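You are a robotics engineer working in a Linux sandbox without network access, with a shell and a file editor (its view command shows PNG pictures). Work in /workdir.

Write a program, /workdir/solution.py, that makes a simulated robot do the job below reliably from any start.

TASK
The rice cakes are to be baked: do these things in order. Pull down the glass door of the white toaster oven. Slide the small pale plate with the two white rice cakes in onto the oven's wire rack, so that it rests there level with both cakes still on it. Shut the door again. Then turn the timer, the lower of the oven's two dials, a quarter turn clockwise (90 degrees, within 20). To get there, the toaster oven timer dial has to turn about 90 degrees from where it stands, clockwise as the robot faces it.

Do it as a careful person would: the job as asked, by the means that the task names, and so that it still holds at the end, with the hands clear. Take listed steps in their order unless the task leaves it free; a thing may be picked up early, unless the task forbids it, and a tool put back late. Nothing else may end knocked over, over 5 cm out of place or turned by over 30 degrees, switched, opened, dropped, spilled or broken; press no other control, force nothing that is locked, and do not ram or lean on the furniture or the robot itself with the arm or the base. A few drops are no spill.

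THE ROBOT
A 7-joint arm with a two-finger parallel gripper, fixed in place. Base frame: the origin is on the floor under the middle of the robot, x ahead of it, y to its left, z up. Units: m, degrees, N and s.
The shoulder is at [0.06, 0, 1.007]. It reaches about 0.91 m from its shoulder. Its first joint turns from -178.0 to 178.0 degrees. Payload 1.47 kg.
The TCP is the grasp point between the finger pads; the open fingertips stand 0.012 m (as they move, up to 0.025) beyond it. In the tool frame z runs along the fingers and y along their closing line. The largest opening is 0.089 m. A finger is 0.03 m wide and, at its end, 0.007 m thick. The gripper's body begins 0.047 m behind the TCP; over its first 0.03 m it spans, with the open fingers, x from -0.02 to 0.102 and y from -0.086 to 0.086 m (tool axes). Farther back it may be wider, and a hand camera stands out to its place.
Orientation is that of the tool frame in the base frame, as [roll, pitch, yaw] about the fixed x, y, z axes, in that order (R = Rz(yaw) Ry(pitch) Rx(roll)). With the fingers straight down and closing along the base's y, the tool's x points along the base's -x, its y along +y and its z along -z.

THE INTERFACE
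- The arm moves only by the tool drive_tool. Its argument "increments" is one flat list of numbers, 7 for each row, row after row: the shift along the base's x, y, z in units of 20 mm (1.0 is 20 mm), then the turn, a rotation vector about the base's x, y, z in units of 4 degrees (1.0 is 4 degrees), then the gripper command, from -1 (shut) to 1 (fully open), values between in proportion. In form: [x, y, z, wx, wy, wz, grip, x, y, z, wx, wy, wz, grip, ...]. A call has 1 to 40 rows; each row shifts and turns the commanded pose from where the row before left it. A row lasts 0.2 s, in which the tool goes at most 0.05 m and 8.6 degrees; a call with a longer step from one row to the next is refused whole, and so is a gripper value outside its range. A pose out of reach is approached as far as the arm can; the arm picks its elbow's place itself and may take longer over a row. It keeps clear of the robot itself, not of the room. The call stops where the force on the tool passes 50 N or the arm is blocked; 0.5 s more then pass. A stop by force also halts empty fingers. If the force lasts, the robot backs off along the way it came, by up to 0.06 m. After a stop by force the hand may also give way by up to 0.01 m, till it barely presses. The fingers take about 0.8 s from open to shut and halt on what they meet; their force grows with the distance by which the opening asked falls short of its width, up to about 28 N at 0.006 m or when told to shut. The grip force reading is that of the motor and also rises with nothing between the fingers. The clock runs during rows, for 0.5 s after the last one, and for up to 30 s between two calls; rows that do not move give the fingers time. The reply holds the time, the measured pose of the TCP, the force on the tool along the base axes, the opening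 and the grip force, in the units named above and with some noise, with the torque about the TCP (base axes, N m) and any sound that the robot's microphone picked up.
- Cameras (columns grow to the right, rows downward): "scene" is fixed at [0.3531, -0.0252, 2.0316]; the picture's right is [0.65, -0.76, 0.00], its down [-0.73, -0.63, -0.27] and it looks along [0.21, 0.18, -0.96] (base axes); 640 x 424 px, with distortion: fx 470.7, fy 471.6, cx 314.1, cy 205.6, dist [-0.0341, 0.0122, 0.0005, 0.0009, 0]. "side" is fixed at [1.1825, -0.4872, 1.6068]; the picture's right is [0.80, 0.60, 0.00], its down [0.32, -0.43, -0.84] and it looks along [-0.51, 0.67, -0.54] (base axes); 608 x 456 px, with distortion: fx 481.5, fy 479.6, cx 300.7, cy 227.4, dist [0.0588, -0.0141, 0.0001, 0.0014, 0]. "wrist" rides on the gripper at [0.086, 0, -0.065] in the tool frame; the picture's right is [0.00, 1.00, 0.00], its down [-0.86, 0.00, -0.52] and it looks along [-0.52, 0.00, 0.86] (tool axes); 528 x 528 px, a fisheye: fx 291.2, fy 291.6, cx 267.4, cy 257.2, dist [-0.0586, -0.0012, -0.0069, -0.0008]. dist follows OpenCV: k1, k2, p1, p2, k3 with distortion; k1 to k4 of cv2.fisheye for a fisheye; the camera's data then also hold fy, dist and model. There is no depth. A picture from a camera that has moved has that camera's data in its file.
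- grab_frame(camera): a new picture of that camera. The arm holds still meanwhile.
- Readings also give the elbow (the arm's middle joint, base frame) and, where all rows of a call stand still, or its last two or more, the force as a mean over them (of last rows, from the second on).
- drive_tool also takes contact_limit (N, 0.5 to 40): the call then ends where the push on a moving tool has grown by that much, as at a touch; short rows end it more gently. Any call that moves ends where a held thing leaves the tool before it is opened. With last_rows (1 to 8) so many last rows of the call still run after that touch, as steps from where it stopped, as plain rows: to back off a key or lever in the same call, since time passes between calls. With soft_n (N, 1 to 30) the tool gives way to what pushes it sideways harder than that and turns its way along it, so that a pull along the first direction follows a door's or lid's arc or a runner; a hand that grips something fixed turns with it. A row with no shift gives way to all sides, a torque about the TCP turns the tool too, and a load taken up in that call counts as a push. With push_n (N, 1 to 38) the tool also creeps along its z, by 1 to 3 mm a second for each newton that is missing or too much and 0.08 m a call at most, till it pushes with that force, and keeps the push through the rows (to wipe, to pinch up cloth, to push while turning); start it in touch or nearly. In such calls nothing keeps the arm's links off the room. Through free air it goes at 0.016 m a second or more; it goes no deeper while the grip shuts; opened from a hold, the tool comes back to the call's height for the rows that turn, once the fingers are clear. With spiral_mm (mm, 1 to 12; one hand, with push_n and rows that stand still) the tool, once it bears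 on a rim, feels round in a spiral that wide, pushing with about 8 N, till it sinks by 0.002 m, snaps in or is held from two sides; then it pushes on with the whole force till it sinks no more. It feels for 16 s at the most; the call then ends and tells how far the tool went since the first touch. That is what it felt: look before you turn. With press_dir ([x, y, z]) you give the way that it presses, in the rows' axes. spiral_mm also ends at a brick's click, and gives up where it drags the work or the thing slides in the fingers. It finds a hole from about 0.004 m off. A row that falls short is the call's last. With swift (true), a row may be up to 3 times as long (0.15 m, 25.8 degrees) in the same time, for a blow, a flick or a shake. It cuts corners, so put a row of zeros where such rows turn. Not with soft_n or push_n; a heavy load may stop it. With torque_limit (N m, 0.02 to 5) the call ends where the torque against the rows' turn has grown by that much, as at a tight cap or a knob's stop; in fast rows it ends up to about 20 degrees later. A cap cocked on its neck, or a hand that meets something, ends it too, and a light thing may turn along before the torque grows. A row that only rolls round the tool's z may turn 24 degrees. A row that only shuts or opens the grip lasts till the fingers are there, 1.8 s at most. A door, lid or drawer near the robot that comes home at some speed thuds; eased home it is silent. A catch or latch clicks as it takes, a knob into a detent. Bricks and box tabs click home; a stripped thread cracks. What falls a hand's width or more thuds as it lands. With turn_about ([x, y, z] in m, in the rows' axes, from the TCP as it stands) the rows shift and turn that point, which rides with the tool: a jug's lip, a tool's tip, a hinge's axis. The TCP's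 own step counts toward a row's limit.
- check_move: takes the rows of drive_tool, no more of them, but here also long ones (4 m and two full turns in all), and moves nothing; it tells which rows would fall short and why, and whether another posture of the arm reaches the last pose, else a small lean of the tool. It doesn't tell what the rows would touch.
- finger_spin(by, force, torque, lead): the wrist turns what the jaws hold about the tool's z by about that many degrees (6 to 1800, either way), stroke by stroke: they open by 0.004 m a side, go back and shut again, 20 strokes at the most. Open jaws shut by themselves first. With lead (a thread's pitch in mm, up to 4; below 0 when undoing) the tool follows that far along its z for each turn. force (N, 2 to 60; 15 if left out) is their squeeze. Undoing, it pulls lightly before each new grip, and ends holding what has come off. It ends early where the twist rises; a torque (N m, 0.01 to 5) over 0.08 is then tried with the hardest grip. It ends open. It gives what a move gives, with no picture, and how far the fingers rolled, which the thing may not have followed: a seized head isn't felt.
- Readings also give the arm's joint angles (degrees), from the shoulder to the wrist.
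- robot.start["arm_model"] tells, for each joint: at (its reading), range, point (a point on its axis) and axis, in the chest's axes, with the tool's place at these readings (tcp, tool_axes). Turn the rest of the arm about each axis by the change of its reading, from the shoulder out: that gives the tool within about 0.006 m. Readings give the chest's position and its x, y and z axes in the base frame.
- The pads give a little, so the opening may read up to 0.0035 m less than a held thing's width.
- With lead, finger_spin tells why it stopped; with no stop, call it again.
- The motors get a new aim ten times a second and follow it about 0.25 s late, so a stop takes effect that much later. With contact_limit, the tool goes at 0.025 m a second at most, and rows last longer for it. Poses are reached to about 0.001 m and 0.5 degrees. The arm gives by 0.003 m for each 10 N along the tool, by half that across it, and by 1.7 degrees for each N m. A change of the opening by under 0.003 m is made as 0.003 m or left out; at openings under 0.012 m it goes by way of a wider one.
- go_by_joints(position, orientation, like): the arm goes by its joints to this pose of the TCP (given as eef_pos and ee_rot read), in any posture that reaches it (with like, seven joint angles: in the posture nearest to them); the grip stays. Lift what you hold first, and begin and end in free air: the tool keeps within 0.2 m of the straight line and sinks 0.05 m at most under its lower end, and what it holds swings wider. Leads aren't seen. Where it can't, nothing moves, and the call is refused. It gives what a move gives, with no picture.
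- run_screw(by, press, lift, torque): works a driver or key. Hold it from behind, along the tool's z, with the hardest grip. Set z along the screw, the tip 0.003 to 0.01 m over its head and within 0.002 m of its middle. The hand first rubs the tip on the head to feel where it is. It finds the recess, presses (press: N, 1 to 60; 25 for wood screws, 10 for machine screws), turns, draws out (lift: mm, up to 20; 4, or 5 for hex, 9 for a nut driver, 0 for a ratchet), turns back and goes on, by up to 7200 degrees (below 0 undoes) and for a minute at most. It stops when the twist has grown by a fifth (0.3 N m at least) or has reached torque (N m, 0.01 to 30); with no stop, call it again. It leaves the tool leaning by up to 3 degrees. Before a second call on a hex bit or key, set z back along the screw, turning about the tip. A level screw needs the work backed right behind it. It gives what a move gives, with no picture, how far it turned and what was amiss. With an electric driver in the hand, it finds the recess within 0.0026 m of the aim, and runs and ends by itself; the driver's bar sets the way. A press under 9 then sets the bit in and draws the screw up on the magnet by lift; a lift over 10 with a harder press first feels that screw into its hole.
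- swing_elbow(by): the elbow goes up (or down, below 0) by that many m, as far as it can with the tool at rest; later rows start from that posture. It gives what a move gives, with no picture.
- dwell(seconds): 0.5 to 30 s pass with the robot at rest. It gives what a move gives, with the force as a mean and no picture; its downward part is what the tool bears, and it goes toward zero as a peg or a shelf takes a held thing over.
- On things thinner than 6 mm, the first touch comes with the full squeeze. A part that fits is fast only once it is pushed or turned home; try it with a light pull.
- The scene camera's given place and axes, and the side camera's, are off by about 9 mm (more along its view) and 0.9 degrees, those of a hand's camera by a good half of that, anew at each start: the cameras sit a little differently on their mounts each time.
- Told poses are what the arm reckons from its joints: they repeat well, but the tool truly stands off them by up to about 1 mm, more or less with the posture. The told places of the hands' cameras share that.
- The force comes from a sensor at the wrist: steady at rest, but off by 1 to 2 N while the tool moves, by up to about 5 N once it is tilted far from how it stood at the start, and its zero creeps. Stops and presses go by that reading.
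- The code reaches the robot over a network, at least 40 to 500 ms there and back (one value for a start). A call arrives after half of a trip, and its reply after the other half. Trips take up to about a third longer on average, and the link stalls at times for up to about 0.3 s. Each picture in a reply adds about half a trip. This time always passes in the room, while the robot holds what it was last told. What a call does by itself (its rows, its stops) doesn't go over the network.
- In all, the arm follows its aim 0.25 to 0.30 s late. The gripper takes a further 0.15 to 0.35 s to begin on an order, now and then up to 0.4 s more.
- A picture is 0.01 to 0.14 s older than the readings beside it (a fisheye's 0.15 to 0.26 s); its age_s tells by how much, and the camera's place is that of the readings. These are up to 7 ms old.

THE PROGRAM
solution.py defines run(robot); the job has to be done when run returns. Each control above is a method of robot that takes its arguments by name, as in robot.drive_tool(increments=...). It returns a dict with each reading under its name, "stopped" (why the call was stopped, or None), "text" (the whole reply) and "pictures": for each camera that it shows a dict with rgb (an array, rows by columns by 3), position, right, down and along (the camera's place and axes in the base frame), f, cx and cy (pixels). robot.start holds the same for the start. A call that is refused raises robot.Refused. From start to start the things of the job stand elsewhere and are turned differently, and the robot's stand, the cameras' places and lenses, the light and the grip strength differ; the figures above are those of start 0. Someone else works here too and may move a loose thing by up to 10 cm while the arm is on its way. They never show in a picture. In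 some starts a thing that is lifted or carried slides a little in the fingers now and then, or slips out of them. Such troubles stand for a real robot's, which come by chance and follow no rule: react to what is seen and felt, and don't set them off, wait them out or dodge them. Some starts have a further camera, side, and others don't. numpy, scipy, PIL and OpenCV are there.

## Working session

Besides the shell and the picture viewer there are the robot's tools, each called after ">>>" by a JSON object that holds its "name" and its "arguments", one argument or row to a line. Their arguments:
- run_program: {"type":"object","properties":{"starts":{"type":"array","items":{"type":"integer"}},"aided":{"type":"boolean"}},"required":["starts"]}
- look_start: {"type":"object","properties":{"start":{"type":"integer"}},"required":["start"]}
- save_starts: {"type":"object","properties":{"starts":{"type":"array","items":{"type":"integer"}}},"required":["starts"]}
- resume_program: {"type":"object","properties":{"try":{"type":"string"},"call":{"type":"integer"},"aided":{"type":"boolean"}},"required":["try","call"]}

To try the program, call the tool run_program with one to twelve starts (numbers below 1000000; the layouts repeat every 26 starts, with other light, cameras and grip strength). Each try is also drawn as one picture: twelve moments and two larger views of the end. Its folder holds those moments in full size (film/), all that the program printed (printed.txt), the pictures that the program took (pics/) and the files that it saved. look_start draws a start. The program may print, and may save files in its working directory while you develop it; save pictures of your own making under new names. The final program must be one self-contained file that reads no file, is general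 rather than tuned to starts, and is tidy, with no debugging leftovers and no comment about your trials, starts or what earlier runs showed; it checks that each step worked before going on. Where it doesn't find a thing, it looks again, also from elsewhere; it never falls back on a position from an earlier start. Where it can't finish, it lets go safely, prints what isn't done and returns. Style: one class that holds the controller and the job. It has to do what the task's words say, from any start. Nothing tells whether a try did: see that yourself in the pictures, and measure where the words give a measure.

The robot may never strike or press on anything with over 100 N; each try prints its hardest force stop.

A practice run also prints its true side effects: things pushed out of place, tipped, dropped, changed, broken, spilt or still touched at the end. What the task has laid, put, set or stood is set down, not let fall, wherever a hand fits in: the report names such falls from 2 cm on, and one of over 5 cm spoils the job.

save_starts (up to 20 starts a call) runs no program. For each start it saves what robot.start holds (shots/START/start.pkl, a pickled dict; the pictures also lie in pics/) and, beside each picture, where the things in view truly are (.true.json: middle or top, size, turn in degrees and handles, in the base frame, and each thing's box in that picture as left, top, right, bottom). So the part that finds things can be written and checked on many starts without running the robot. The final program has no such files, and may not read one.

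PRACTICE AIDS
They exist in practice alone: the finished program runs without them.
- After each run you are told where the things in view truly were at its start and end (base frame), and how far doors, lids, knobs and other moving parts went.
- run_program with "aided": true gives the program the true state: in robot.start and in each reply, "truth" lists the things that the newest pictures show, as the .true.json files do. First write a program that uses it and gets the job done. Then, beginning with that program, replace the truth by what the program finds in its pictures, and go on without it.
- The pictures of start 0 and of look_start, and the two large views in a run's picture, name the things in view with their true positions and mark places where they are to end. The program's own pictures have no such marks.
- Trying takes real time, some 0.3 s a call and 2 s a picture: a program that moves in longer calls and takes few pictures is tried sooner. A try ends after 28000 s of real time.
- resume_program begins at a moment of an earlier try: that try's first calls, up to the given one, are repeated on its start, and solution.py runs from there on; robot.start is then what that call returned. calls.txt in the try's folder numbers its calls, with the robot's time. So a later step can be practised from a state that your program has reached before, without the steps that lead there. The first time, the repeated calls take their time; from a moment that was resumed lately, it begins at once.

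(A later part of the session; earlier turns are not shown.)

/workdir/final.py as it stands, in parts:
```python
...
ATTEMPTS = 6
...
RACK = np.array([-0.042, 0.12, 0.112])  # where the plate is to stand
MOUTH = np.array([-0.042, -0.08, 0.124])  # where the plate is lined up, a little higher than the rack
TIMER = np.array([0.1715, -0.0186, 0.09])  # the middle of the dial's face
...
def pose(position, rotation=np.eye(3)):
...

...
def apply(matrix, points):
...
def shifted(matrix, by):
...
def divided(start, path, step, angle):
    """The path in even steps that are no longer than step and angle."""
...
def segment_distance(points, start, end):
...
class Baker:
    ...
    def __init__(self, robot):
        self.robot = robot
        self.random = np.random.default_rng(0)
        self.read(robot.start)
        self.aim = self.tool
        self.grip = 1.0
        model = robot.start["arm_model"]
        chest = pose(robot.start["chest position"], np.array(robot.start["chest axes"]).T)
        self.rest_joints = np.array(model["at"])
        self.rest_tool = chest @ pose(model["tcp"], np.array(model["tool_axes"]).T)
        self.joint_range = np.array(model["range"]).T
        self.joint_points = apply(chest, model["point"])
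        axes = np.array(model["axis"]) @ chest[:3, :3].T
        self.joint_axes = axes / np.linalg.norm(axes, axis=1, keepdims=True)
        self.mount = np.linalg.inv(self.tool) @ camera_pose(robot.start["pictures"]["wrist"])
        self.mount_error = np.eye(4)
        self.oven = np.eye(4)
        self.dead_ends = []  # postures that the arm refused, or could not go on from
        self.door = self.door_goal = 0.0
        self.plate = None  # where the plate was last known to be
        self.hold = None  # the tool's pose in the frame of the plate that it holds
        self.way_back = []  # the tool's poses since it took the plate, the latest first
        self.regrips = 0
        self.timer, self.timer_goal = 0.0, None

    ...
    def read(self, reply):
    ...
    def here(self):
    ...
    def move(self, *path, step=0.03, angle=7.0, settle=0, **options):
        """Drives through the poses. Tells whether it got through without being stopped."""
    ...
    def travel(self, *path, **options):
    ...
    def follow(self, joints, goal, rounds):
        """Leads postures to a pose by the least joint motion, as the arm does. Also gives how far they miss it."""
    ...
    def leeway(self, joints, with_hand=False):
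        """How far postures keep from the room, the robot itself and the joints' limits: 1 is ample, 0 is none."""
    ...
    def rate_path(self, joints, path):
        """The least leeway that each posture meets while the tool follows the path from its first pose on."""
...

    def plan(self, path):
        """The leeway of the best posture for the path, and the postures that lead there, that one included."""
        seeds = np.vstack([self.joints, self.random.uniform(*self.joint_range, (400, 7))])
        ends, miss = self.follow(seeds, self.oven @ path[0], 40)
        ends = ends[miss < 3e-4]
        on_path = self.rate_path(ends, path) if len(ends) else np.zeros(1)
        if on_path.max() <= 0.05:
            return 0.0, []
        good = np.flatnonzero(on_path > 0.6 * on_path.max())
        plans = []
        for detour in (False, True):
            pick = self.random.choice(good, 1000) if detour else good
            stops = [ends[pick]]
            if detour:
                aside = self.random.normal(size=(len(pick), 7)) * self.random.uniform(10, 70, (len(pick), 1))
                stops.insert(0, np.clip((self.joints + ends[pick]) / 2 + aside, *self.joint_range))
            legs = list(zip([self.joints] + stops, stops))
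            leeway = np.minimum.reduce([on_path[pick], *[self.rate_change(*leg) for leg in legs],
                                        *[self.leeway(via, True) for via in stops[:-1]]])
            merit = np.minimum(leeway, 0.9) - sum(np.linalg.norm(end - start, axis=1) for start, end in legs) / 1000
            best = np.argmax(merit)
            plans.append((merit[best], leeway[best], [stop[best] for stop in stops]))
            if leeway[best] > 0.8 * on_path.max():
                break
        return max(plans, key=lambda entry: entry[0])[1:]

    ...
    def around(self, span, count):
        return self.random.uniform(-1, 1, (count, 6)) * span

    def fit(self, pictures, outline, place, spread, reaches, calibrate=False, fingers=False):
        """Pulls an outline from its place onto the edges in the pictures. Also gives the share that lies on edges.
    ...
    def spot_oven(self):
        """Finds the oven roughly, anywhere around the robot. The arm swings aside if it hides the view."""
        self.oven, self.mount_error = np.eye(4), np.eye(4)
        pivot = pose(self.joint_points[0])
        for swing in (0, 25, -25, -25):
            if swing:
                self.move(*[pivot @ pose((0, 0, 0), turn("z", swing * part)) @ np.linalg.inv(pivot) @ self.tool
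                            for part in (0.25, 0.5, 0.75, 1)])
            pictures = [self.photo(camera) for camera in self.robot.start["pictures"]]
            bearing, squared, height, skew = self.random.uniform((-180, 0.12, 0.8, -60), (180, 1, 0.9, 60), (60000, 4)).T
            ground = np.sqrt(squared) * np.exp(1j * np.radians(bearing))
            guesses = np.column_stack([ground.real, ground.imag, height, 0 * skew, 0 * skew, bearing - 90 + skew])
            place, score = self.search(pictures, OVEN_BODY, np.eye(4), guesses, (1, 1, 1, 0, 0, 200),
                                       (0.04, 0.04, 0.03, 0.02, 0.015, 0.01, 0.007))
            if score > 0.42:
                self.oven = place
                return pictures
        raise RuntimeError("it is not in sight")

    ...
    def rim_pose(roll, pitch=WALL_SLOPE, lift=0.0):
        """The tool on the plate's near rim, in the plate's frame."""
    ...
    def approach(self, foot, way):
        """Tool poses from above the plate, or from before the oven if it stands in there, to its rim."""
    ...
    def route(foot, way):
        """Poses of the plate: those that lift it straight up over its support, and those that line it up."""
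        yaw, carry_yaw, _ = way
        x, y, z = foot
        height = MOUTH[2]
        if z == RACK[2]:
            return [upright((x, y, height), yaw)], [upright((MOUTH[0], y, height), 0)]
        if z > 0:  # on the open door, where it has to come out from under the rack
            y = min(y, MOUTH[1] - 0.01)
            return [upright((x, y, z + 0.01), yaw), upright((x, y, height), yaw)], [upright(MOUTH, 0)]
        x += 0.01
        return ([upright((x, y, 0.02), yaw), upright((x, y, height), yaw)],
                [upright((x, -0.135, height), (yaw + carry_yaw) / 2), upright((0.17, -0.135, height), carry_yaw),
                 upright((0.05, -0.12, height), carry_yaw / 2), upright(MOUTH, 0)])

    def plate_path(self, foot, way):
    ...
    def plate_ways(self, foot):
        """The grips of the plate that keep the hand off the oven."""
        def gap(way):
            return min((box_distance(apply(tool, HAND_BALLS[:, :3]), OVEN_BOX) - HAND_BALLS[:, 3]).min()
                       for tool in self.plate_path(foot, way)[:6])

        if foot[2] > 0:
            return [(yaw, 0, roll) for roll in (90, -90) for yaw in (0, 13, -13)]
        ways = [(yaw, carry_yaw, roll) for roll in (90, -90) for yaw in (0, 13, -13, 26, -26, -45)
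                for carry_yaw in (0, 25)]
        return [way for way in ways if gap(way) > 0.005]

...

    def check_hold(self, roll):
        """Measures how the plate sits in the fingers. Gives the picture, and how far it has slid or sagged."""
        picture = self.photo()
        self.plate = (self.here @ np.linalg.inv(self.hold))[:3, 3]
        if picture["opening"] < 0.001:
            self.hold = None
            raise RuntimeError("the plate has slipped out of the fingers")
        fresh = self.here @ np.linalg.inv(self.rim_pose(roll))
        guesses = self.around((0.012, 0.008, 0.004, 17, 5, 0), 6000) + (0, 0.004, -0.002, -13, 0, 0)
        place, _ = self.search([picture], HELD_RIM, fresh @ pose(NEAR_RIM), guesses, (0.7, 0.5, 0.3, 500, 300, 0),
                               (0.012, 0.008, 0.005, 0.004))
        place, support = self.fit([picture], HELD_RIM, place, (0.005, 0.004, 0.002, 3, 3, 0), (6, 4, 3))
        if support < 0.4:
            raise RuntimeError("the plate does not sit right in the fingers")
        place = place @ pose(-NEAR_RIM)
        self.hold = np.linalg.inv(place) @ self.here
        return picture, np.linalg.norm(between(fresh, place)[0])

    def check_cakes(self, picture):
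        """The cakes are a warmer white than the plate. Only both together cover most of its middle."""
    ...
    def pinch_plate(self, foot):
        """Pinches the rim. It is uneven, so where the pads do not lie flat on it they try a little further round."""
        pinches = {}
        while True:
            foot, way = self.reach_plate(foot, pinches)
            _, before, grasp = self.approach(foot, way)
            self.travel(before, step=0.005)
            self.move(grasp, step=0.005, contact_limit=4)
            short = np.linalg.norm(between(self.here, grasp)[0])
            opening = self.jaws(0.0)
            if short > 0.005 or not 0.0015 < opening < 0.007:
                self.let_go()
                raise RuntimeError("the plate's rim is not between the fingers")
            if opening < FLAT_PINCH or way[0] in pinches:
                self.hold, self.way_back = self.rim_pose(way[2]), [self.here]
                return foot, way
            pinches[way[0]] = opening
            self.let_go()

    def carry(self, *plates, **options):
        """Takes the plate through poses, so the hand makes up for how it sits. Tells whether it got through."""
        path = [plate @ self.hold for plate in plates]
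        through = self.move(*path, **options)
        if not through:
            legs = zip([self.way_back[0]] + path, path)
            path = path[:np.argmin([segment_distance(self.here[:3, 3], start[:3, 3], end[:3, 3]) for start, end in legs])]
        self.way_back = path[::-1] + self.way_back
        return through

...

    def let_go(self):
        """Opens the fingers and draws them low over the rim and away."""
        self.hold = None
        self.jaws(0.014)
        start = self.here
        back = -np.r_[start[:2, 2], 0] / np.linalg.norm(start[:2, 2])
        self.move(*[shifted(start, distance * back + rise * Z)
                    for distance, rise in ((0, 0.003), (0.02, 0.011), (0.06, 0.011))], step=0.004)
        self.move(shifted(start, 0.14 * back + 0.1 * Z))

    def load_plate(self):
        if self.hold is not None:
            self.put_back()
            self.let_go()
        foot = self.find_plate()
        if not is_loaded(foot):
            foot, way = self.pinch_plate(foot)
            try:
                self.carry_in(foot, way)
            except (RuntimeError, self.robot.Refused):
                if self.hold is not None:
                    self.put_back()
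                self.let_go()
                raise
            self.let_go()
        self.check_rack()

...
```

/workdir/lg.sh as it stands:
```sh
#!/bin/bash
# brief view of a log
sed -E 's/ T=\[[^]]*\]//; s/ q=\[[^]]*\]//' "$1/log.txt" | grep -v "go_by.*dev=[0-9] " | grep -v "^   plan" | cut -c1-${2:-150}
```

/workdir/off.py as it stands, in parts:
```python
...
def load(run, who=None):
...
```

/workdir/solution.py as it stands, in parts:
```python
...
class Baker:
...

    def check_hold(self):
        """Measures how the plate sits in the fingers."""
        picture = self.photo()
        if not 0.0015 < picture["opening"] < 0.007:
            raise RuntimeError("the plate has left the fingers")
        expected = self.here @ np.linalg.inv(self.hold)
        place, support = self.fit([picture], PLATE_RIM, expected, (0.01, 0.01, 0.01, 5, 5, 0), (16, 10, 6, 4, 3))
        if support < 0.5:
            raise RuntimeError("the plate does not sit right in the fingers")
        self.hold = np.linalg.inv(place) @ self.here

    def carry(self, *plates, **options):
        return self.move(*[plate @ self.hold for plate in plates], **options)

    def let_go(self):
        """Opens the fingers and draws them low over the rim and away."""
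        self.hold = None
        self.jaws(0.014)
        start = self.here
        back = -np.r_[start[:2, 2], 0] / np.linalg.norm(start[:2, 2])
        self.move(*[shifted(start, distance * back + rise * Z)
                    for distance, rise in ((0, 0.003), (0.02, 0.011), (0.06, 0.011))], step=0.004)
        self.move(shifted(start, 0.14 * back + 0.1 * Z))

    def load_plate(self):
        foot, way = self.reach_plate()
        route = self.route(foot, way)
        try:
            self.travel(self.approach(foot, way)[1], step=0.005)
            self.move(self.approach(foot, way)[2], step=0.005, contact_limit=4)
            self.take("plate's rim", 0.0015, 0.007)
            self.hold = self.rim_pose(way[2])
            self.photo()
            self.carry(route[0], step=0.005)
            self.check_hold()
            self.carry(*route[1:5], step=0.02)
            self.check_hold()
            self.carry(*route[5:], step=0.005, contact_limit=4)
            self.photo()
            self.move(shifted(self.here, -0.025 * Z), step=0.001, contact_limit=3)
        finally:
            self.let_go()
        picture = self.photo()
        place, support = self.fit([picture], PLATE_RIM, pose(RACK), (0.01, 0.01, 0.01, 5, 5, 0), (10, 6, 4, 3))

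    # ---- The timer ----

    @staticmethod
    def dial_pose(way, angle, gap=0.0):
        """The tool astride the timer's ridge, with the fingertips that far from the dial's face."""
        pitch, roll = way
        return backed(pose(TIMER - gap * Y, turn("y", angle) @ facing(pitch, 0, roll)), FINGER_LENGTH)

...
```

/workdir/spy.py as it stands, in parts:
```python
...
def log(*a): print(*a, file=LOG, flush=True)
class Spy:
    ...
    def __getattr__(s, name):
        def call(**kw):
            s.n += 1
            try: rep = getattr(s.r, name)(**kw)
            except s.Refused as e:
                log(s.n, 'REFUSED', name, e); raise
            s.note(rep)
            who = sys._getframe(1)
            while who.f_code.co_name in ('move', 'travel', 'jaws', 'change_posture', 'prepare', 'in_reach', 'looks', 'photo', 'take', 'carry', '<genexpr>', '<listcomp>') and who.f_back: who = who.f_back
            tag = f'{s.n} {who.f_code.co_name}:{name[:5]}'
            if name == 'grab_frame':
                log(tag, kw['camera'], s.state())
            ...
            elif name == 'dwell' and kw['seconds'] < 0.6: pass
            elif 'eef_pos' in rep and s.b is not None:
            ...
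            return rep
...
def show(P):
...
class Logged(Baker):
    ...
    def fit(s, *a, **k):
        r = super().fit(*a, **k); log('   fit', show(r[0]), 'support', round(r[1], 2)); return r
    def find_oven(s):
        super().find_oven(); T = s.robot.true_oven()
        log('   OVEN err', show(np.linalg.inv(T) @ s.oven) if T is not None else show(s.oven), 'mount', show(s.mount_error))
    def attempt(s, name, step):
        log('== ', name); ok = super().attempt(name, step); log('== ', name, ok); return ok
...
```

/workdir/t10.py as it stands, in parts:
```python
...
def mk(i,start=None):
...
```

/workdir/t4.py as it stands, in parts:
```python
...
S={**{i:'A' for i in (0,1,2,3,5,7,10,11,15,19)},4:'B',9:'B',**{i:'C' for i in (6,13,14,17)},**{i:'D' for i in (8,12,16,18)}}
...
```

```bash
cd /workdir && export OMP_NUM_THREADS=1 && python3 - <<'E'
s=open('final.py').read()
def rep(a,b):
    global s
    assert s.count(a)==1,(s.count(a),a); s=s.replace(a,b)
rep('''        self.way_back = []  # the tool's poses since it took the plate, the latest first
''','''        self.grasp = None  # where that plate stood, and the way that it was taken
''')
rep('''        if z == RACK[2]:''','''        if z >= RACK[2]:''')
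rep('''    def check_hold(self, roll):''','''    def check_hold(self):''')
rep('''np.linalg.inv(self.rim_pose(roll))
        guesses''','''np.linalg.inv(self.rim_pose(self.grasp[1][2]))
        guesses''')
rep('''                self.hold, self.way_back = self.rim_pose(way[2]), [self.here]
                return foot, way
''','''                self.hold, self.grasp = self.rim_pose(way[2]), (foot, way)
                return
''')
a=s.index("        path = [plate @ self.hold for plate in plates]"); b=s.index("    def let_go(self):")
s=s[:a]+'''        return self.move(*[plate @ self.hold for plate in plates], **options)

    def carry_in(self):
        """Lifts the plate, lines it up, slides it in over the rack and lowers it till the rack bears it."""
        lift, line_up = self.route(*self.grasp)
        through = self.carry(*lift, step=0.008)
        _, slip = self.check_hold()
        if not through or (slip > 0.014 and self.regrips < 2):
            self.regrips += 1
            raise RuntimeError("the plate has shifted in the fingers")
        through = self.carry(lift[-1], *line_up, step=0.015, angle=4)
        picture, _ = self.check_hold()
        if not through:
            raise RuntimeError("the plate did not get to the oven's mouth")
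        if self.plate[1] < 0:
            self.check_cakes(picture)
        for _ in range(ATTEMPTS):
            level = [pose((MOUTH[0], depth, MOUTH[2])) for depth in (self.plate[1], RACK[1])]
            if self.carry(*level, step=0.005, angle=2, contact_limit=4):
                break
            self.check_hold()
        else:
            raise RuntimeError("something stops the plate on its way in")
        self.plate = RACK
        if self.move(shifted(self.here, -0.03 * Z), step=0.001, contact_limit=3):
            raise RuntimeError("the rack does not take the plate's weight")

    def put_back(self):
        """Takes the plate back along its route and lowers it to where it stood."""
        foot, way = self.grasp
        lift, line_up = self.route(foot, way)
        path = [plate @ self.hold for plate in [pose(RACK), *line_up[::-1]]]
        path += [plate @ self.rim_pose(way[2]) for plate in lift[::-1]]
        places = np.array(path)[:, :3, 3]
        leg = np.argmin(segment_distance(self.here[:3, 3], places[:-1], places[1:]))
        self.plate = foot
        self.travel(*path[leg + 1:], step=0.01, angle=4)
        self.move(self.approach(foot, way)[2], step=0.003, contact_limit=8)

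'''+s[b:]
rep('''            foot, way = self.pinch_plate(foot)
            try:
                self.carry_in(foot, way)''','''            self.pinch_plate(foot)
            try:
                self.carry_in()''')
rep('''            bearing, squared, height, skew = self.random.uniform((-180, 0.12, 0.8, -60), (180, 1, 0.9, 60), (60000, 4)).T
''','''            bearing, squared, height, skew = (self.around((180, 0.44, 0.05, 60), 60000) + (0, 0.56, 0.85, 0)).T
''')
rep("self.random.uniform(-1, 1, (count, 6)) * span","self.random.uniform(-1, 1, (count, len(span))) * span")
open('final.py','w').write(s)
s=open('spy.py').read()
s=s.replace("    def attempt(s, name, step):","""    def check_hold(s):
        p, slip = super().check_hold(); log('   SLIP', round(slip * 1000, 1)); return p, slip
    def door_angle(s):
        s.quiet = []; a = super().door_angle(); q = max(s.quiet); s.quiet = None; log('   DOOR', round(a, 1), 'felt', round(s.door, 1), 'support', round(q, 2)); return a
    def timer_angle(s):
        a = super().timer_angle(); log('   TIMER', round(a, 1)); return a
    quiet = None
    def attempt(s, name, step):""")
s=s.replace("r = super().fit(*a, **k); log('   fit', show(r[0]), 'support', round(r[1], 2)); return r","""r = super().fit(*a, **k)
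        if s.quiet is not None: s.quiet.append(r[1])
        else: log('   fit', show(r[0]), 'support', round(r[1], 2), sys._getframe(1).f_code.co_name)
        return r""")
s=s.replace("'photo', 'take',","'photo', 'take', 'face_timer',")
open('spy.py','w').write(s)
E
awk 'length>120{print FILENAME": "FNR": "length}' final.py
cat > t19.py <<'E'
from t10 import *
from multiprocessing import Pool
def job(a):
    i,c=a; b=mk(i); b.door=b.door_goal=88; foot=np.array(c); out=[]
    for w in b.plate_ways(foot):
        if w[2]==-90 and foot[2]==0: continue
        P=b.plate_path(foot,w); P=P+[shifted(P[-1],(0,-0.14,0.09))]
        J,m=b.follow(b.random.uniform(*b.joint_range,(300,7)),b.oven@P[0],40); J=J[m<3e-4]
        out.append(f"{w[0]}/{w[1] if foot[2]==0 else w[2]}:{b.rate_path(J,P).max() if len(J) else 0:.1f}")
    return f'{S[i]} {c} '+' '.join(out)
if __name__=='__main__':
    with Pool(2) as p:
        for r in p.imap(job,[(i,c) for i in (0,4,6,8) for c in ((0.29,0.14,0),(0.3,0.05,0),(0.45,0.14,0),(0.53,0.2,0),(-0.04,-0.1,0.033),(-0.04,0.05,0.112))]): print(r,flush=True)
E
python3 t19.py
```

```text
A (0.29, 0.14, 0) 0/0:1.0 0/25:1.0 13/0:1.0 13/25:1.0 26/0:0.0 26/25:0.0
A (0.3, 0.05, 0) 0/0:1.0 0/25:1.0 13/0:1.0 13/25:1.0 -13/0:1.0 -13/25:1.0 26/0:0.9 26/25:0.8
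A (0.45, 0.14, 0) 0/0:0.0 0/25:0.0 13/0:0.0 13/25:0.0 -13/0:0.0 -13/25:0.0 26/0:0.0 26/25:0.0 -26/0:1.0 -26/25:0.9
A (0.53, 0.2, 0) 0/0:0.0 0/25:0.0 13/0:0.0 13/25:0.0 -13/0:0.0 -13/25:0.0 26/0:0.0 26/25:0.0 -26/0:0.0 -26/25:0.0 -45/0:0.0 -45/25:0.0
A (-0.04, -0.1, 0.033) 0/90:1.0 13/90:1.0 -13/90:0.8 0/-90:1.0 13/-90:1.0 -13/-90:1.0
A (-0.04, 0.05, 0.112) 0/90:1.0 13/90:1.0 -13/90:1.0 0/-90:1.0 13/-90:1.0 -13/-90:1.0
B (0.29, 0.14, 0) 0/0:1.0 0/25:1.0 13/0:1.0 13/25:1.0 26/0:1.0 26/25:1.0
B (0.3, 0.05, 0) 0/0:1.0 0/25:1.0 13/0:1.0 13/25:1.0 -13/0:0.9 -13/25:0.8 26/0:1.0 26/25:1.0
B (0.45, 0.14, 0) 0/0:1.0 0/25:1.0 13/0:1.0 13/25:1.0 -13/0:1.0 -13/25:1.0 26/0:1.0 26/25:1.0 -26/0:1.0 -26/25:1.0
B (0.53, 0.2, 0) 0/0:1.0 0/25:1.0 13/0:0.2 13/25:0.2 -13/0:1.0 -13/25:1.0 26/0:-4.1 26/25:-4.1 -26/0:1.0 -26/25:1.0 -45/0:0.6 -45/25:0.5
B (-0.04, -0.1, 0.033) 0/90:1.0 13/90:1.0 -13/90:1.0 0/-90:1.0 13/-90:1.0 -13/-90:1.0
B (-0.04, 0.05, 0.112) 0/90:1.0 13/90:1.0 -13/90:1.0 0/-90:1.0 13/-90:1.0 -13/-90:1.0
C (0.29, 0.14, 0) 0/0:0.1 0/25:0.3 13/0:0.1 13/25:0.6 26/0:0.1 26/25:0.7
C (0.3, 0.05, 0) 0/0:0.1 0/25:0.4 13/0:0.5 13/25:0.3 -13/0:0.1 -13/25:0.7 26/0:0.7 26/25:0.7
C (0.45, 0.14, 0) 0/0:0.1 0/25:0.0 13/0:0.0 13/25:0.0 -13/0:0.0 -13/25:0.7 26/0:0.0 26/25:0.0 -26/0:0.0 -26/25:0.3
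C (0.53, 0.2, 0) 0/0:0.0 0/25:0.0 13/0:0.0 13/25:0.0 -13/0:0.0 -13/25:0.0 26/0:0.0 26/25:0.0 -26/0:0.0 -26/25:0.5 -45/0:0.0 -45/25:0.0
C (-0.04, -0.1, 0.033) 0/90:0.0 13/90:0.2 -13/90:0.0 0/-90:0.7 13/-90:0.3 -13/-90:0.7
C (-0.04, 0.05, 0.112) 0/90:1.0 13/90:0.8 -13/90:0.6 0/-90:1.0 13/-90:1.0 -13/-90:1.0
D (0.29, 0.14, 0) 0/0:1.0 0/25:1.0 13/0:1.0 13/25:1.0 26/0:0.0 26/25:0.0
D (0.3, 0.05, 0) 0/0:1.0 0/25:1.0 13/0:1.0 13/25:1.0 -13/0:1.0 -13/25:1.0 26/0:1.0 26/25:1.0
D (0.45, 0.14, 0) 0/0:0.0 0/25:0.0 13/0:0.0 13/25:0.0 -13/0:0.0 -13/25:0.0 26/0:0.0 26/25:0.0 -26/0:0.6 -26/25:0.3
D (0.53, 0.2, 0) 0/0:0.0 0/25:0.0 13/0:0.0 13/25:0.0 -13/0:0.0 -13/25:0.0 26/0:0.0 26/25:0.0 -26/0:0.0 -26/25:0.0 -45/0:0.0 -45/25:0.0
D (-0.04, -0.1, 0.033) 0/90:1.0 13/90:1.0 -13/90:1.0 0/-90:1.0 13/-90:1.0 -13/-90:1.0
D (-0.04, 0.05, 0.112) 0/90:1.0 13/90:1.0 -13/90:1.0 0/-90:1.0 13/-90:1.0 -13/-90:1.0
```

```bash
cd /workdir && export OMP_NUM_THREADS=1 && cat > t20.py <<'E'
from t10 import *
import json,glob
for st in 'ABCD':
    out=[]
    for i in range(20):
        if S[i]!=st: continue
        b=mk(i); T=[t for f in glob.glob(f'shots/{i}/pics/*.true.json') for t in json.load(open(f))['things'] if t['name']=='small plate']
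        if T: out.append((i,*(apply(np.linalg.inv(b.oven),T[0]['centre'])[:2]*1000).astype(int).tolist()))
    print(st,out)
b=mk(6); b.door=b.door_goal=88
for foot,w in (((0.3,0.1,0),(0,0,90)),((0.3,0.1,0),(13,25,90)),((0.42,0.1,0),(0,25,90))):
    foot=np.array(foot); P=b.plate_path(foot,w); P=P+[shifted(P[-1],(0,-0.14,0.09))]
    J,m=b.follow(b.random.uniform(*b.joint_range,(2000,7)),b.oven@P[0],40); J=J[m<3e-4]; r=b.rate_path(J,P); print(w,len(J),np.sort(r)[::-1][[0,1,2,5,10,20,50]]*100)
    for k in np.argsort(-r)[[0,30]]:
        q=J[k][None]; o=[]
        for n,g in enumerate(divided(P[0],P[1:],0.025,8)):
            q=b.follow(q,b.oven@g,3)[0]
            if n%6==0: o.append(f'{(g[:2,3]*100).astype(int).tolist()}:{b.leeway(q)[0]:.1f}')
        print('  ',J[k].astype(int),q[0].astype(int),*o)
E
python3 t20.py
```

```text
A [(0, 362, 145), (1, 400, 132), (2, 333, 100), (3, 293, 82), (5, 398, 61), (7, 396, 64), (10, 401, 48), (11, 424, 69), (15, 331, 135), (19, 306, 71)]
B [(4, 299, 139), (9, 298, 125)]
C [(6, 290, 95), (13, 394, 129), (14, 394, 136), (17, 352, 77)]
D [(8, 446, 82), (12, 355, 74), (16, 304, 135), (18, 440, 81)]
(0, 0, 90) 985 [70.9 70.8 70.6 49.  13.3  0.   0. ]
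   [133 -77 -68 120  80 -57 -49] [145 -25 -47 134  94 -55   9] [30, -2]:1.9 [31, 1]:1.4 [31, -1]:2.0 [31, -15]:1.5 [24, -22]:1.4 [9, -21]:0.9 [-2, -17]:0.7 [-4, -5]:1.9 [-4, 0]:1.1
   [ 175    2 -152  130   88   18  -11] [ 154  108 -126  147  100   77   57] [30, -2]:0.0 [31, 1]:0.1 [31, -1]:0.4 [31, -15]:0.5 [24, -22]:-0.1 [9, -21]:-0.7 [-2, -17]:-1.6 [-4, -5]:-0.8 [-4, 0]:-1.4
(13, 25, 90) 941 [70.6 70.6 70.  13.6  0.   0.   0. ]
   [137 -86 -64 103  94 -61 -83] [131 -20 -37 134  98 -49   8] [32, -1]:1.4 [32, 1]:1.0 [33, 0]:1.4 [33, -14]:1.0 [27, -21]:0.8 [13, -20]:1.6 [0, -18]:1.1 [-4, -7]:1.8 [-4, 1]:0.9 [-4, -10]:2.1
   [ -40   34   54   96 -151  -32 -167] [ -98   33  163  148  -73   25 -175] [32, -1]:0.3 [32, 1]:0.0 [33, 0]:0.3 [33, -14]:0.0 [27, -21]:0.0 [13, -20]:0.4 [0, -18]:0.0 [-4, -7]:0.0 [-4, 1]:0.2 [-4, -10]:0.0
(0, 25, 90) 886 [70.7 70.6 70.6 29.4  0.   0.   0. ]
   [135 -86 -64  96  88 -62 -80] [129 -20 -35 134  99 -48   8] [42, -2]:1.4 [43, 1]:1.1 [43, -1]:1.5 [44, -15]:1.0 [37, -21]:0.7 [23, -21]:0.9 [9, -20]:1.2 [-4, -16]:0.7 [-4, -3]:1.5 [-4, -2]:1.7
   [ 136  -40 -119   87 -175  -29 -141] [  73  -32  -10  148  -69   21 -175] [42, -2]:0.0 [43, 1]:0.0 [43, -1]:0.2 [44, -15]:0.2 [37, -21]:0.2 [23, -21]:0.2 [9, -20]:0.9 [-4, -16]:0.4 [-4, -3]:1.3 [-4, -2]:0.1
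```

```bash
cd /workdir && export OMP_NUM_THREADS=1 && python3 - <<'E'
s=open('final.py').read()
def rep(a,b):
    global s
    assert s.count(a)==1,(s.count(a),a); s=s.replace(a,b)
rep('''    def plan(self, path):
        """The leeway of the best posture for the path, and the postures that lead there, that one included."""
        seeds = np.vstack([self.joints, self.random.uniform(*self.joint_range, (400, 7))])
        ends, miss = self.follow(seeds, self.oven @ path[0], 40)
        ends = ends[miss < 3e-4]
        on_path = self.rate_path(ends, path) if len(ends) else np.zeros(1)
        if on_path.max() <= 0.05:
            return 0.0, []
''','''    def postures(self, path):
        """Postures at the path's first pose, with their leeways on it. Where they are tight, it searches on."""
        found, leeways = np.empty((0, 7)), np.empty(0)
        seeds = self.joints[None]
        for _ in range(4):
            seeds = np.vstack([seeds, self.random.uniform(*self.joint_range, (400, 7))])
            joints, miss = self.follow(seeds, self.oven @ path[0], 40)
            joints = joints[miss < 3e-4]
            if not len(joints):
                break
            found, leeways = np.vstack([found, joints]), np.r_[leeways, self.rate_path(joints, path)]
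            if np.sum(leeways > 0.6) >= 10:
                break
            seeds = np.repeat(found[np.argsort(-leeways)[:10]], 20, axis=0)
            seeds += self.random.normal(0, 8, seeds.shape)
        return found, leeways

    def plan(self, path):
        """The leeway of the best posture for the path, and the postures that lead there, that one included."""
        ends, on_path = self.postures(path)
        if not np.any(on_path > 0.05):
            return 0.0, []
''')
open('final.py','w').write(s)
E
cat > t19.py <<'E'
from t10 import *
from multiprocessing import Pool
def job(a):
    i,c=a; b=mk(i); b.door=b.door_goal=88; foot=np.array(c); out=[]; t=time.time()
    for w in b.plate_ways(foot):
        if w[2]==-90 and foot[2]==0: continue
        P=b.plate_path(foot,w); P=P+[shifted(P[-1],(0,-0.14,0.09))]
        J,L=b.postures(P)
        out.append(f"{w[0]}/{w[1] if foot[2]==0 else w[2]}:{L.max() if len(J) else 0:.1f}")
    return f'{S[i]} {c} '+' '.join(out)+f' {(time.time()-t)/len(out):.1f}s'
if __name__=='__main__':
    with Pool(2) as p:
        for r in p.imap(job,[(6,(0.29,0.1,0)),(6,(0.35,0.08,0)),(6,(0.4,0.135,0)),(6,(0.48,0.15,0)),(0,(0.424,0.07,0)),(0,(0.4,0.135,0)),(0,(0.36,0.145,0)),(8,(0.446,0.082,0)),(8,(0.36,0.2,0))]): print(r,flush=True)
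E
python3 t19.py
```

```text
C (0.29, 0.1, 0) 0/0:0.7 0/25:0.7 13/0:0.7 13/25:0.7 26/0:0.7 26/25:0.5 1.1s
C (0.35, 0.08, 0) 0/0:0.7 0/25:0.7 13/0:0.7 13/25:0.7 -13/0:0.7 -13/25:0.7 26/0:0.7 26/25:0.7 -26/0:0.7 -26/25:0.7 1.0s
C (0.4, 0.135, 0) 0/0:0.7 0/25:0.5 13/0:0.7 13/25:0.7 -13/0:0.6 -13/25:0.7 26/0:0.0 26/25:0.0 -26/0:0.0 -26/25:0.0 1.3s
C (0.48, 0.15, 0) 0/0:0.6 0/25:0.4 13/0:0.0 13/25:0.0 -13/0:0.7 -13/25:0.7 26/0:0.0 26/25:0.0 -26/0:0.6 -26/25:0.7 -45/0:0.0 -45/25:0.0 1.3s
A (0.424, 0.07, 0) 0/0:1.0 0/25:1.0 13/0:0.0 13/25:0.0 -13/0:1.0 -13/25:1.0 26/0:0.0 26/25:0.0 -26/0:1.0 -26/25:1.0 -45/0:1.0 -45/25:0.9 0.2s
A (0.4, 0.135, 0) 0/0:0.0 0/25:0.0 13/0:0.0 13/25:0.0 -13/0:1.0 -13/25:1.0 26/0:0.0 26/25:0.0 -26/0:1.0 -26/25:1.0 0.3s
A (0.36, 0.145, 0) 0/0:1.0 0/25:1.0 13/0:0.0 13/25:0.0 -13/0:1.0 -13/25:1.0 26/0:0.0 26/25:0.0 -26/0:0.7 -26/25:0.7 0.2s
D (0.446, 0.082, 0) 0/0:0.8 0/25:1.0 13/0:0.0 13/25:0.0 -13/0:1.0 -13/25:1.0 26/0:0.0 26/25:0.0 -26/0:1.0 -26/25:1.0 -45/0:0.9 -45/25:0.9 0.4s
D (0.36, 0.2, 0) 0/0:0.0 0/25:0.0 13/0:0.0 13/25:0.0 -13/0:0.0 -13/25:0.0 26/0:0.0 26/25:0.0 0.2s
```

```bash
cd /workdir && sed -i 's/for yaw in (0, 13, -13, 26, -26, -45)/for yaw in (0, 13, -13, 26, -26, -39)/' final.py && cat final.py spy.py > solution.py && python3 -c "import ast;ast.parse(open('solution.py').read())"
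```

```text
(no output)
```

>>> {"name": "run_program", "arguments": {
  "starts": [3,4,5,6,7,9],
  "aided": true
}}

```text
start 3: the program ran to its end; ended at 233 s after 138 calls; force stops 0; side effects: none; picture: runs/023_start3/film.png
truly, at the start (base frame, m): toaster oven door middle [0.564, 0.336, 0.988], turned to -0.0 degrees (shut 0.0, open 88.0); small plate middle [0.858, 0.16, 0.862], turned -157.0 degrees; toaster oven timer dial middle [0.703, 0.178, 0.94], turned to 0.0 degrees (shut 0.0, open 270.0); bottle cap middle [0.403, 0.545, 1.045], turned -45.0 degrees
truly, at the end (base frame, m): toaster oven door middle [0.564, 0.336, 0.988], turned to -0.0 degrees (shut 0.0, open 88.0); small plate middle [0.639, 0.419, 0.975], turned -156.0 degrees; toaster oven timer dial middle [0.703, 0.178, 0.94], turned to 89.6 degrees (shut 0.0, open 270.0); toaster oven temperature dial middle [0.703, 0.178, 1.035], turned to 0.0 degrees (shut 0.0, open 270.0); hard rice cake middle [0.627, 0.415, 0.975], turned -156.0 degrees; hard rice cake middle [0.665, 0.431, 0.975], turned -154.0 degrees; seasoning drawer middle [0.849, 0.256, 0.718], slid to 0.0 (shut 0.0, open 0.328)
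truly, parts that move: toaster oven door turns from 0 (shut) to 88 (open) degrees: -0 at the start, -0 to 88 on the way, -0 at the end; toaster oven timer dial turns from 0 (shut) to 270 (open) degrees: 0 at the start, 0 to 90 on the way, 89.6 at the end; toaster oven temperature dial turns from 0 (shut) to 270 (open) degrees: 0 at the start, 0 to 0 on the way, 0 at the end; seasoning drawer slides from 0 (shut) to 328 (open) mm: 0 at the start, 0 to 0 on the way, 0 at the end; snack drawer slides from 0 (shut) to 328 (open) mm: 0 at the start, 0 to 0 on the way, 0 at the end; dish dryer timer turns from 0 (shut) to 180 (open) degrees: 0 at the start, 0 to 0 on the way, 0 at the end; cloth drawer slides from 0 (shut) to 328 (open) mm: 0 at the start, 0 to 0 on the way, 0 at the end
The rice cakes are in the oven, the door is shut and the timer is set.

start 4: the program ran to its end; ended at 251 s after 164 calls; force stops 0; side effects: none; picture: runs/023_start4/film.png
truly, at the start (base frame, m): toaster oven door middle [0.388, -0.687, 0.988], turned to -0.0 degrees (shut 0.0, open 88.0); small plate middle [0.051, -0.827, 0.862], turned -71.0 degrees; toaster oven timer dial middle [0.178, -0.673, 0.94], turned to 0.0 degrees (shut 0.0, open 270.0)
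truly, at the end (base frame, m): toaster oven door middle [0.388, -0.687, 0.988], turned to -0.0 degrees (shut 0.0, open 88.0); small plate middle [0.394, -0.814, 0.975], turned -84.0 degrees; toaster oven timer dial middle [0.178, -0.673, 0.94], turned to 91.4 degrees (shut 0.0, open 270.0); toaster oven temperature dial middle [0.178, -0.673, 1.035], turned to 0.0 degrees (shut 0.0, open 270.0); hard rice cake middle [0.387, -0.799, 0.975], turned -84.0 degrees; seasoning drawer middle [0.13, -0.831, 0.718], slid to 0.0 (shut 0.0, open 0.328); hard rice cake middle [0.396, -0.839, 0.975], turned -84.0 degrees
truly, parts that move: toaster oven door turns from 0 (shut) to 88 (open) degrees: -0 at the start, -0 to 88 on the way, -0 at the end; toaster oven timer dial turns from 0 (shut) to 270 (open) degrees: 0 at the start, 0 to 91.8 on the way, 91.4 at the end; toaster oven temperature dial turns from 0 (shut) to 270 (open) degrees: 0 at the start, 0 to 0 on the way, 0 at the end; seasoning drawer slides from 0 (shut) to 328 (open) mm: 0 at the start, 0 to 0 on the way, 0 at the end; cloth drawer slides from 0 (shut) to 328 (open) mm: 0 at the start, 0 to 0 on the way, 0 at the end; kitchen timer minute key slides from 0 (shut) to 2 (open) mm: -0 at the start, -0 to -0 on the way, -0 at the end; rice cooker stop button slides from 0 (shut) to 2 (open) mm: -0 at the start, -0 to -0 on the way, -0 at the end; kitchen timer seconds key slides from 0 (shut) to 2 (open) mm: -0 at the start, -0 to -0 on the way, -0 at the end
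The rice cakes are in the oven, the door is shut and the timer is set.

start 5: the program ran to its end; ended at 272 s after 165 calls; force stops 0; side effects: none; picture: runs/023_start5/film.png
truly, at the start (base frame, m): toaster oven door middle [0.564, 0.336, 0.988], turned to -0.0 degrees (shut 0.0, open 88.0); small plate middle [0.917, 0.071, 0.862], turned -21.0 degrees; toaster oven timer dial middle [0.703, 0.178, 0.94], turned to 0.0 degrees (shut 0.0, open 270.0); toaster oven temperature dial middle [0.703, 0.178, 1.035], turned to 0.0 degrees (shut 0.0, open 270.0)
truly, at the end (base frame, m): toaster oven door middle [0.564, 0.336, 0.988], turned to -0.0 degrees (shut 0.0, open 88.0); small plate middle [0.646, 0.427, 0.975], turned 5.0 degrees; toaster oven timer dial middle [0.703, 0.178, 0.94], turned to 91.3 degrees (shut 0.0, open 270.0); toaster oven temperature dial middle [0.703, 0.178, 1.035], turned to 0.0 degrees (shut 0.0, open 270.0); hard rice cake middle [0.621, 0.425, 0.975], turned 5.0 degrees; hard rice cake middle [0.666, 0.43, 0.975], turned 6.0 degrees; seasoning drawer middle [0.849, 0.255, 0.718], slid to 0.0 (shut 0.0, open 0.328)
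truly, parts that move: toaster oven door turns from 0 (shut) to 88 (open) degrees: -0 at the start, -0 to 88 on the way, -0 at the end; toaster oven timer dial turns from 0 (shut) to 270 (open) degrees: 0 at the start, 0 to 91.6 on the way, 91.3 at the end; toaster oven temperature dial turns from 0 (shut) to 270 (open) degrees: 0 at the start, 0 to 0 on the way, 0 at the end; seasoning drawer slides from 0 (shut) to 328 (open) mm: 0 at the start, 0 to 0 on the way, 0 at the end; kitchen timer minute key slides from 0 (shut) to 2 (open) mm: -0 at the start, -0 to -0 on the way, -0 at the end; rice cooker stop button slides from 0 (shut) to 2 (open) mm: -0 at the start, -0 to -0 on the way, -0 at the end; kitchen timer seconds key slides from 0 (shut) to 2 (open) mm: -0 at the start, -0 to -0 on the way, -0 at the end; kitchen timer start key slides from 0 (shut) to 2 (open) mm: -0 at the start, -0 to -0 on the way, -0 at the end
The rice cakes are in the oven, the door is shut and the timer is set.

start 6: the program ran to its end; ended at 279 s after 176 calls; force stops 0; side effects: none; picture: runs/023_start6/film.png
truly, at the start (base frame, m): toaster oven door middle [0.352, 0.478, 0.988], turned to -0.0 degrees (shut 0.0, open 88.0); small plate middle [0.653, 0.312, 0.862], turned -159.0 degrees; toaster oven timer dial middle [0.491, 0.319, 0.94], turned to 0.0 degrees (shut 0.0, open 270.0); bottle cap middle [0.191, 0.686, 1.045], turned -45.0 degrees
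truly, at the end (base frame, m): toaster oven door middle [0.352, 0.478, 0.988], turned to -0.0 degrees (shut 0.0, open 88.0); small plate middle [0.432, 0.564, 0.975], turned -159.0 degrees; toaster oven timer dial middle [0.491, 0.319, 0.94], turned to 90.3 degrees (shut 0.0, open 270.0); toaster oven temperature dial middle [0.491, 0.319, 1.035], turned to 0.0 degrees (shut 0.0, open 270.0); hard rice cake middle [0.419, 0.563, 0.975], turned -159.0 degrees; hard rice cake middle [0.458, 0.574, 0.975], turned -158.0 degrees; seasoning drawer middle [0.637, 0.397, 0.718], slid to 0.0 (shut 0.0, open 0.328)
truly, parts that move: toaster oven door turns from 0 (shut) to 88 (open) degrees: -0 at the start, -0 to 88 on the way, -0 at the end; toaster oven timer dial turns from 0 (shut) to 270 (open) degrees: 0 at the start, 0 to 90.7 on the way, 90.3 at the end; toaster oven temperature dial turns from 0 (shut) to 270 (open) degrees: 0 at the start, 0 to 0 on the way, 0 at the end; seasoning drawer slides from 0 (shut) to 328 (open) mm: 0 at the start, 0 to 0 on the way, 0 at the end; dish dryer timer turns from 0 (shut) to 180 (open) degrees: 0 at the start, 0 to 0 on the way, 0 at the end; cloth drawer slides from 0 (shut) to 328 (open) mm: 0 at the start, 0 to 0 on the way, 0 at the end; rice cooker stop button slides from 0 (shut) to 2 (open) mm: -0 at the start, -0 to -0 on the way, -0 at the end; kitchen timer minute key slides from 0 (shut) to 2 (open) mm: -0 at the start, -0 to -0 on the way, -0 at the end
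The rice cakes are in the oven, the door is shut and the timer is set.

start 7: the program ran to its end; ended at 214 s after 140 calls; force stops 0; side effects: none; picture: runs/023_start7/film.png
truly, at the start (base frame, m): toaster oven door middle [0.564, 0.336, 0.988], turned to -0.0 degrees (shut 0.0, open 88.0); small plate middle [0.918, 0.074, 0.862], turned 35.0 degrees; toaster oven timer dial middle [0.703, 0.178, 0.94], turned to 0.0 degrees (shut 0.0, open 270.0); bottle cap middle [0.403, 0.544, 1.045], turned -45.0 degrees; empty tea bottle middle [0.403, 0.544, 0.95], turned -45.0 degrees
truly, at the end (base frame, m): toaster oven door middle [0.564, 0.336, 0.988], turned to -0.0 degrees (shut 0.0, open 88.0); small plate middle [0.647, 0.423, 0.975], turned 39.0 degrees; toaster oven timer dial middle [0.703, 0.178, 0.94], turned to 90.5 degrees (shut 0.0, open 270.0); toaster oven temperature dial middle [0.703, 0.178, 1.035], turned to 0.0 degrees (shut 0.0, open 270.0); hard rice cake middle [0.628, 0.407, 0.975], turned 39.0 degrees; hard rice cake middle [0.663, 0.437, 0.975], turned 39.0 degrees; seasoning drawer middle [0.849, 0.255, 0.718], slid to 0.0 (shut 0.0, open 0.328)
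truly, parts that move: toaster oven door turns from 0 (shut) to 88 (open) degrees: -0 at the start, -0 to 88 on the way, -0 at the end; toaster oven timer dial turns from 0 (shut) to 270 (open) degrees: 0 at the start, 0 to 90.8 on the way, 90.5 at the end; toaster oven temperature dial turns from 0 (shut) to 270 (open) degrees: 0 at the start, 0 to 0 on the way, 0 at the end; seasoning drawer slides from 0 (shut) to 328 (open) mm: 0 at the start, 0 to 0 on the way, 0 at the end; kitchen timer minute key slides from 0 (shut) to 2 (open) mm: -0 at the start, -0 to -0 on the way, -0 at the end; rice cooker stop button slides from 0 (shut) to 2 (open) mm: -0 at the start, -0 to -0 on the way, -0 at the end; kitchen timer seconds key slides from 0 (shut) to 2 (open) mm: -0 at the start, -0 to -0 on the way, -0 at the end; kitchen timer start key slides from 0 (shut) to 2 (open) mm: -0 at the start, -0 to -0 on the way, -0 at the end
The rice cakes are in the oven, the door is shut and the timer is set.

start 9: the program ran to its end; ended at 240 s after 149 calls; force stops 0; side effects: none; picture: runs/023_start9/film.png
truly, at the start (base frame, m): toaster oven door middle [0.388, -0.687, 0.988], turned to -0.0 degrees (shut 0.0, open 88.0); small plate middle [0.052, -0.812, 0.862], turned 157.0 degrees; toaster oven timer dial middle [0.178, -0.673, 0.94], turned to 0.0 degrees (shut 0.0, open 270.0)
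truly, at the end (base frame, m): toaster oven door middle [0.388, -0.687, 0.988], turned to -0.0 degrees (shut 0.0, open 88.0); small plate middle [0.388, -0.802, 0.975], turned 154.0 degrees; toaster oven timer dial middle [0.178, -0.673, 0.94], turned to 90.6 degrees (shut 0.0, open 270.0); toaster oven temperature dial middle [0.178, -0.673, 1.035], turned to 0.0 degrees (shut 0.0, open 270.0); hard rice cake middle [0.371, -0.794, 0.975], turned 154.0 degrees; hard rice cake middle [0.412, -0.814, 0.975], turned 153.0 degrees; seasoning drawer middle [0.13, -0.831, 0.718], slid to 0.0 (shut 0.0, open 0.328)
truly, parts that move: toaster oven door turns from 0 (shut) to 88 (open) degrees: -0 at the start, -0 to 88 on the way, -0 at the end; toaster oven timer dial turns from 0 (shut) to 270 (open) degrees: 0 at the start, 0 to 91 on the way, 90.6 at the end; toaster oven temperature dial turns from 0 (shut) to 270 (open) degrees: 0 at the start, 0 to 0 on the way, 0 at the end; seasoning drawer slides from 0 (shut) to 328 (open) mm: 0 at the start, 0 to 0 on the way, 0 at the end; dish dryer timer turns from 0 (shut) to 180 (open) degrees: 0 at the start, 0 to 0 on the way, 0 at the end; cloth drawer slides from 0 (shut) to 328 (open) mm: 0 at the start, 0 to 0 on the way, 0 at the end; kitchen timer minute key slides from 0 (shut) to 2 (open) mm: -0 at the start, -0 to -0 on the way, -0 at the end; rice cooker stop button slides from 0 (shut) to 2 (open) mm: -0 at the start, -0 to -0 on the way, -0 at the end
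The rice cakes are in the oven, the door is shut and the timer is set.
```

```bash
cd /workdir && cat > mg.py <<'E'
import sys,re,glob
for d in sys.argv[1:]:
    L=open(d+'/log.txt').read().split('\n'); out=[]; g=lambda p:[m for l in L for m in re.findall(p,l)]
    sup=lambda w:'/'.join(g(r'support ([\d.]+) '+w))
    Fm=max(max(abs(float(x)) for x in f.split()) for f in g(r' F=\[([^\]]*)\]'))
    print(d[5:],'oven',g(r'OVEN err \[([^\]]*)\]')[-1:],sup('find_oven').split('/')[-1],'door',g(r'DOOR (\S+) felt \S+ support (\S+)'),'\n   near',sup('plate_near'),'pinch',g(r'pinch_plate:drive.* o=([0-7]\.\d) '),'ways',[w.replace(' ','') for w in g(r'WAY \((-?\d+, (?:0|25), -?90)\)')],'\n   hold',sup('check_hold'),'slip',g(r'SLIP (\S+)'),'tilts',g(r'check_hold.*tilt (\d+)'),'rack',sup('check_rack'),g(r'check_rack:.*plate (\[.*\] tilt \d+)'),'timer',g(r'TIMER (\S+)'),sup('timer_angle'),'Fmax',Fm,'refused',len(g('REFUSED')),'fails',len(g(r'== .* False')))
E
python3 mg.py runs/023_*; ./lg.sh runs/023_start3 200 | sed -n '/put the plate/,/shut the door/p' | grep -v go_by | tail -32
```

```text
023_start3 oven ['-0.2  0.4  0.5'] 0.92 door [('86.9', '0.75'), ('-0.0', '1.0')] 
   near 1.0/1.0/1.0 pinch ['3.3'] ways ['0,0,90'] 
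   hold 0.7/0.98 slip ['4.5', '25.6'] tilts ['1', '14'] rack 0.78 ['[-44.5 111.  125. ] tilt 0'] timer ['-0.9', '89.7'] 1.0/1.0 Fmax 6.5 refused 0 fails 0
023_start4 oven [' 0.1  0.3 -0.3'] 0.97 door [('88.0', '1.0'), ('3.2', '0.78')] 
   near 1.0/0.97/0.8/0.94/0.76 pinch ['6.0', '3.1'] ways ['0,0,90', '13,0,90'] 
   hold 0.73/0.98 slip ['5.1', '5.5'] tilts ['3', '1'] rack 0.79 ['[-44. 127. 125.] tilt 0'] timer ['0.8', '92.2'] 1.0/1.0 Fmax 11.5 refused 0 fails 0
023_start5 oven [' 0.2  0.1 -0.4'] 0.99 door [('88.3', '0.97'), ('-0.1', '1.0')] 
   near 1.0/1.0/0.9/0.97/0.86/0.98/0.86 pinch ['5.5', '5.2', '2.9'] ways ['0,0,90', '-13,0,90', '-26,0,90'] 
   hold 0.98/1.0 slip ['3.9', '3.3'] tilts ['0', '0'] rack 0.75 ['[-45.3 121.6 125. ] tilt 0'] timer ['0.5', '91.9'] 1.0/1.0 Fmax 12.4 refused 0 fails 0
023_start6 oven ['-0.9 -0.2 -0.4'] 0.91 door [('87.7', '1.0'), ('-0.5', '0.84')] 
   near 1.0/0.95/0.96 pinch ['3.2'] ways ['0,0,90'] 
   hold 0.65/0.98 slip ['6.0', '29.4'] tilts ['2', '17'] rack 0.75 ['[-43.8 117.4 125. ] tilt 0'] timer ['-0.2', '90.6'] 1.0/1.0 Fmax 9.9 refused 0 fails 0
023_start7 oven ['0.6 0.1 0.3'] 0.98 door [('88.4', '1.0'), ('-0.1', '0.98')] 
   near 1.0/1.0/0.98 pinch ['3.6'] ways ['0,0,90'] 
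   hold 0.98/1.0 slip ['6.0', '6.5'] tilts ['5', '1'] rack 0.74 ['[-41.7 119.5 125. ] tilt 0'] timer ['0.0', '90.9'] 1.0/1.0 Fmax 5.0 refused 0 fails 0
023_start9 oven [' 0.1 -0.1  0.2'] 0.97 door [('88.2', '1.0'), ('-0.2', '0.83')] 
   near 0.97/0.94/0.96 pinch ['3.2'] ways ['0,0,90'] 
   hold 0.69/0.96 slip ['3.4', '5.1'] tilts ['3', '1'] rack 0.67 ['[-38. 115. 125.] tilt 0'] timer ['0.4', '91.6'] 1.0/1.0 Fmax 6.1 refused 0 fails 0
75 reach_plate:grab_ wrist TRUE door 88.0 plate [293.4  82.7  12. ] tilt 0 dial 0.0
   search [295.   84.6   0. ] [0. 0. 0.] score 0.46
   fit [293.7  83.3   0. ] [0. 0. 0.] support 1.0 plate_near
76 reach_plate:drive t=107.7 L=[293.3 -32.2  53.5] F=[1.6 0.6 0.1] o=20.5 
78 reach_plate:grab_ wrist TRUE door 88.0 plate [293.4  82.7  12. ] tilt 0 dial 0.0
   search [292.7  83.3   0. ] [0. 0. 0.] score 0.31
   fit [293.6  81.6   0. ] [0. 0. 0.] support 1.0 plate_near
79 pinch_plate:drive t=110.3 L=[293.9 -34.5  53.6] F=[1.4 0.6 0.1] o=20.5 
80 pinch_plate:drive t=112.7 L=[293.5  -2.8  30.1] F=[1.3 0.8 0.4] o=20.5 
81 pinch_plate:drive t=114.0 L=[293.4  -2.6  30. ] F=[1.7 1.3 0.3] o=3.3 
82 carry_in:drive t=118.0 L=[303.6  -6.  149.6] F=[ 1.4  0.7 -3.3] o=3.3 
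84 check_hold:grab_ wrist TRUE door 88.0 plate [301.9  79.9 132. ] tilt 1 dial 0.0
   search [302.4  -2.4 142.3] [-0.  -0.8  0.1] score 0.17
   fit [302.6   0.6 141.9] [-0.1 -0.6  0.1] support 0.7 check_hold
   SLIP 4.5
85 carry_in:drive t=128.5 L=[ -28.9 -175.4  152.4] F=[ 1.8  0.4 -3.5] o=4.8 
86 carry_in:drive t=130.3 L=[ -41.7 -169.2  153.9] F=[ 1.5  0.6 -3.5] o=4.8 
88 check_hold:grab_ wrist TRUE door 88.0 plate [-42.4 -83.4 117. ] tilt 14 dial 0.0
   search [ -38.8 -155.   144.2] [-13.8   0.3   0.1] score 0.41
   fit [ -41.  -155.3  143.2] [-13.3  -0.1   0.1] support 0.98 check_hold
   SLIP 25.6
89 carry_in:drive t=142.2 L=[-42.7 -16.3 153.7] F=[ 1.6  0.4 -2.7] o=5.3 
90 carry_in:drive t=144.3 L=[-43.   18.6 154.3] F=[ 1.6  0.4 -3.3] o=5.3 
91 carry_in:drive t=148.3 L=[-43.8  17.8 140.4] F=[2.1 0.5 0.3] o=4.4 stopped in row 17: the force on the tool changed by as much as was asked; the commanded pose now lies on the row's line, as far al
92 let_go:drive t=150.5 L=[-43.9  17.7 139.1] F=[ 1.8  0.6 -0.2] o=14.1 
93 let_go:drive t=154.6 L=[-44.1 -41.7 149.1] F=[ 1.6  0.7 -0.2] o=14.1 
94 let_go:drive t=156.3 L=[ -43.4 -122.3  238.4] F=[ 1.6  0.5 -0.6] o=14.1 
96 check_rack:grab_ wrist TRUE door 88.0 plate [-44.5 111.  125. ] tilt 0 dial 0.0
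   search [-41.3 109.  112. ] [0. 0. 0.] score 0.4
   fit [-44.6 115.2 111.7] [2.2 0.2 0. ] support 0.78 check_rack
==  put the plate on the rack True
==  shut the door
```

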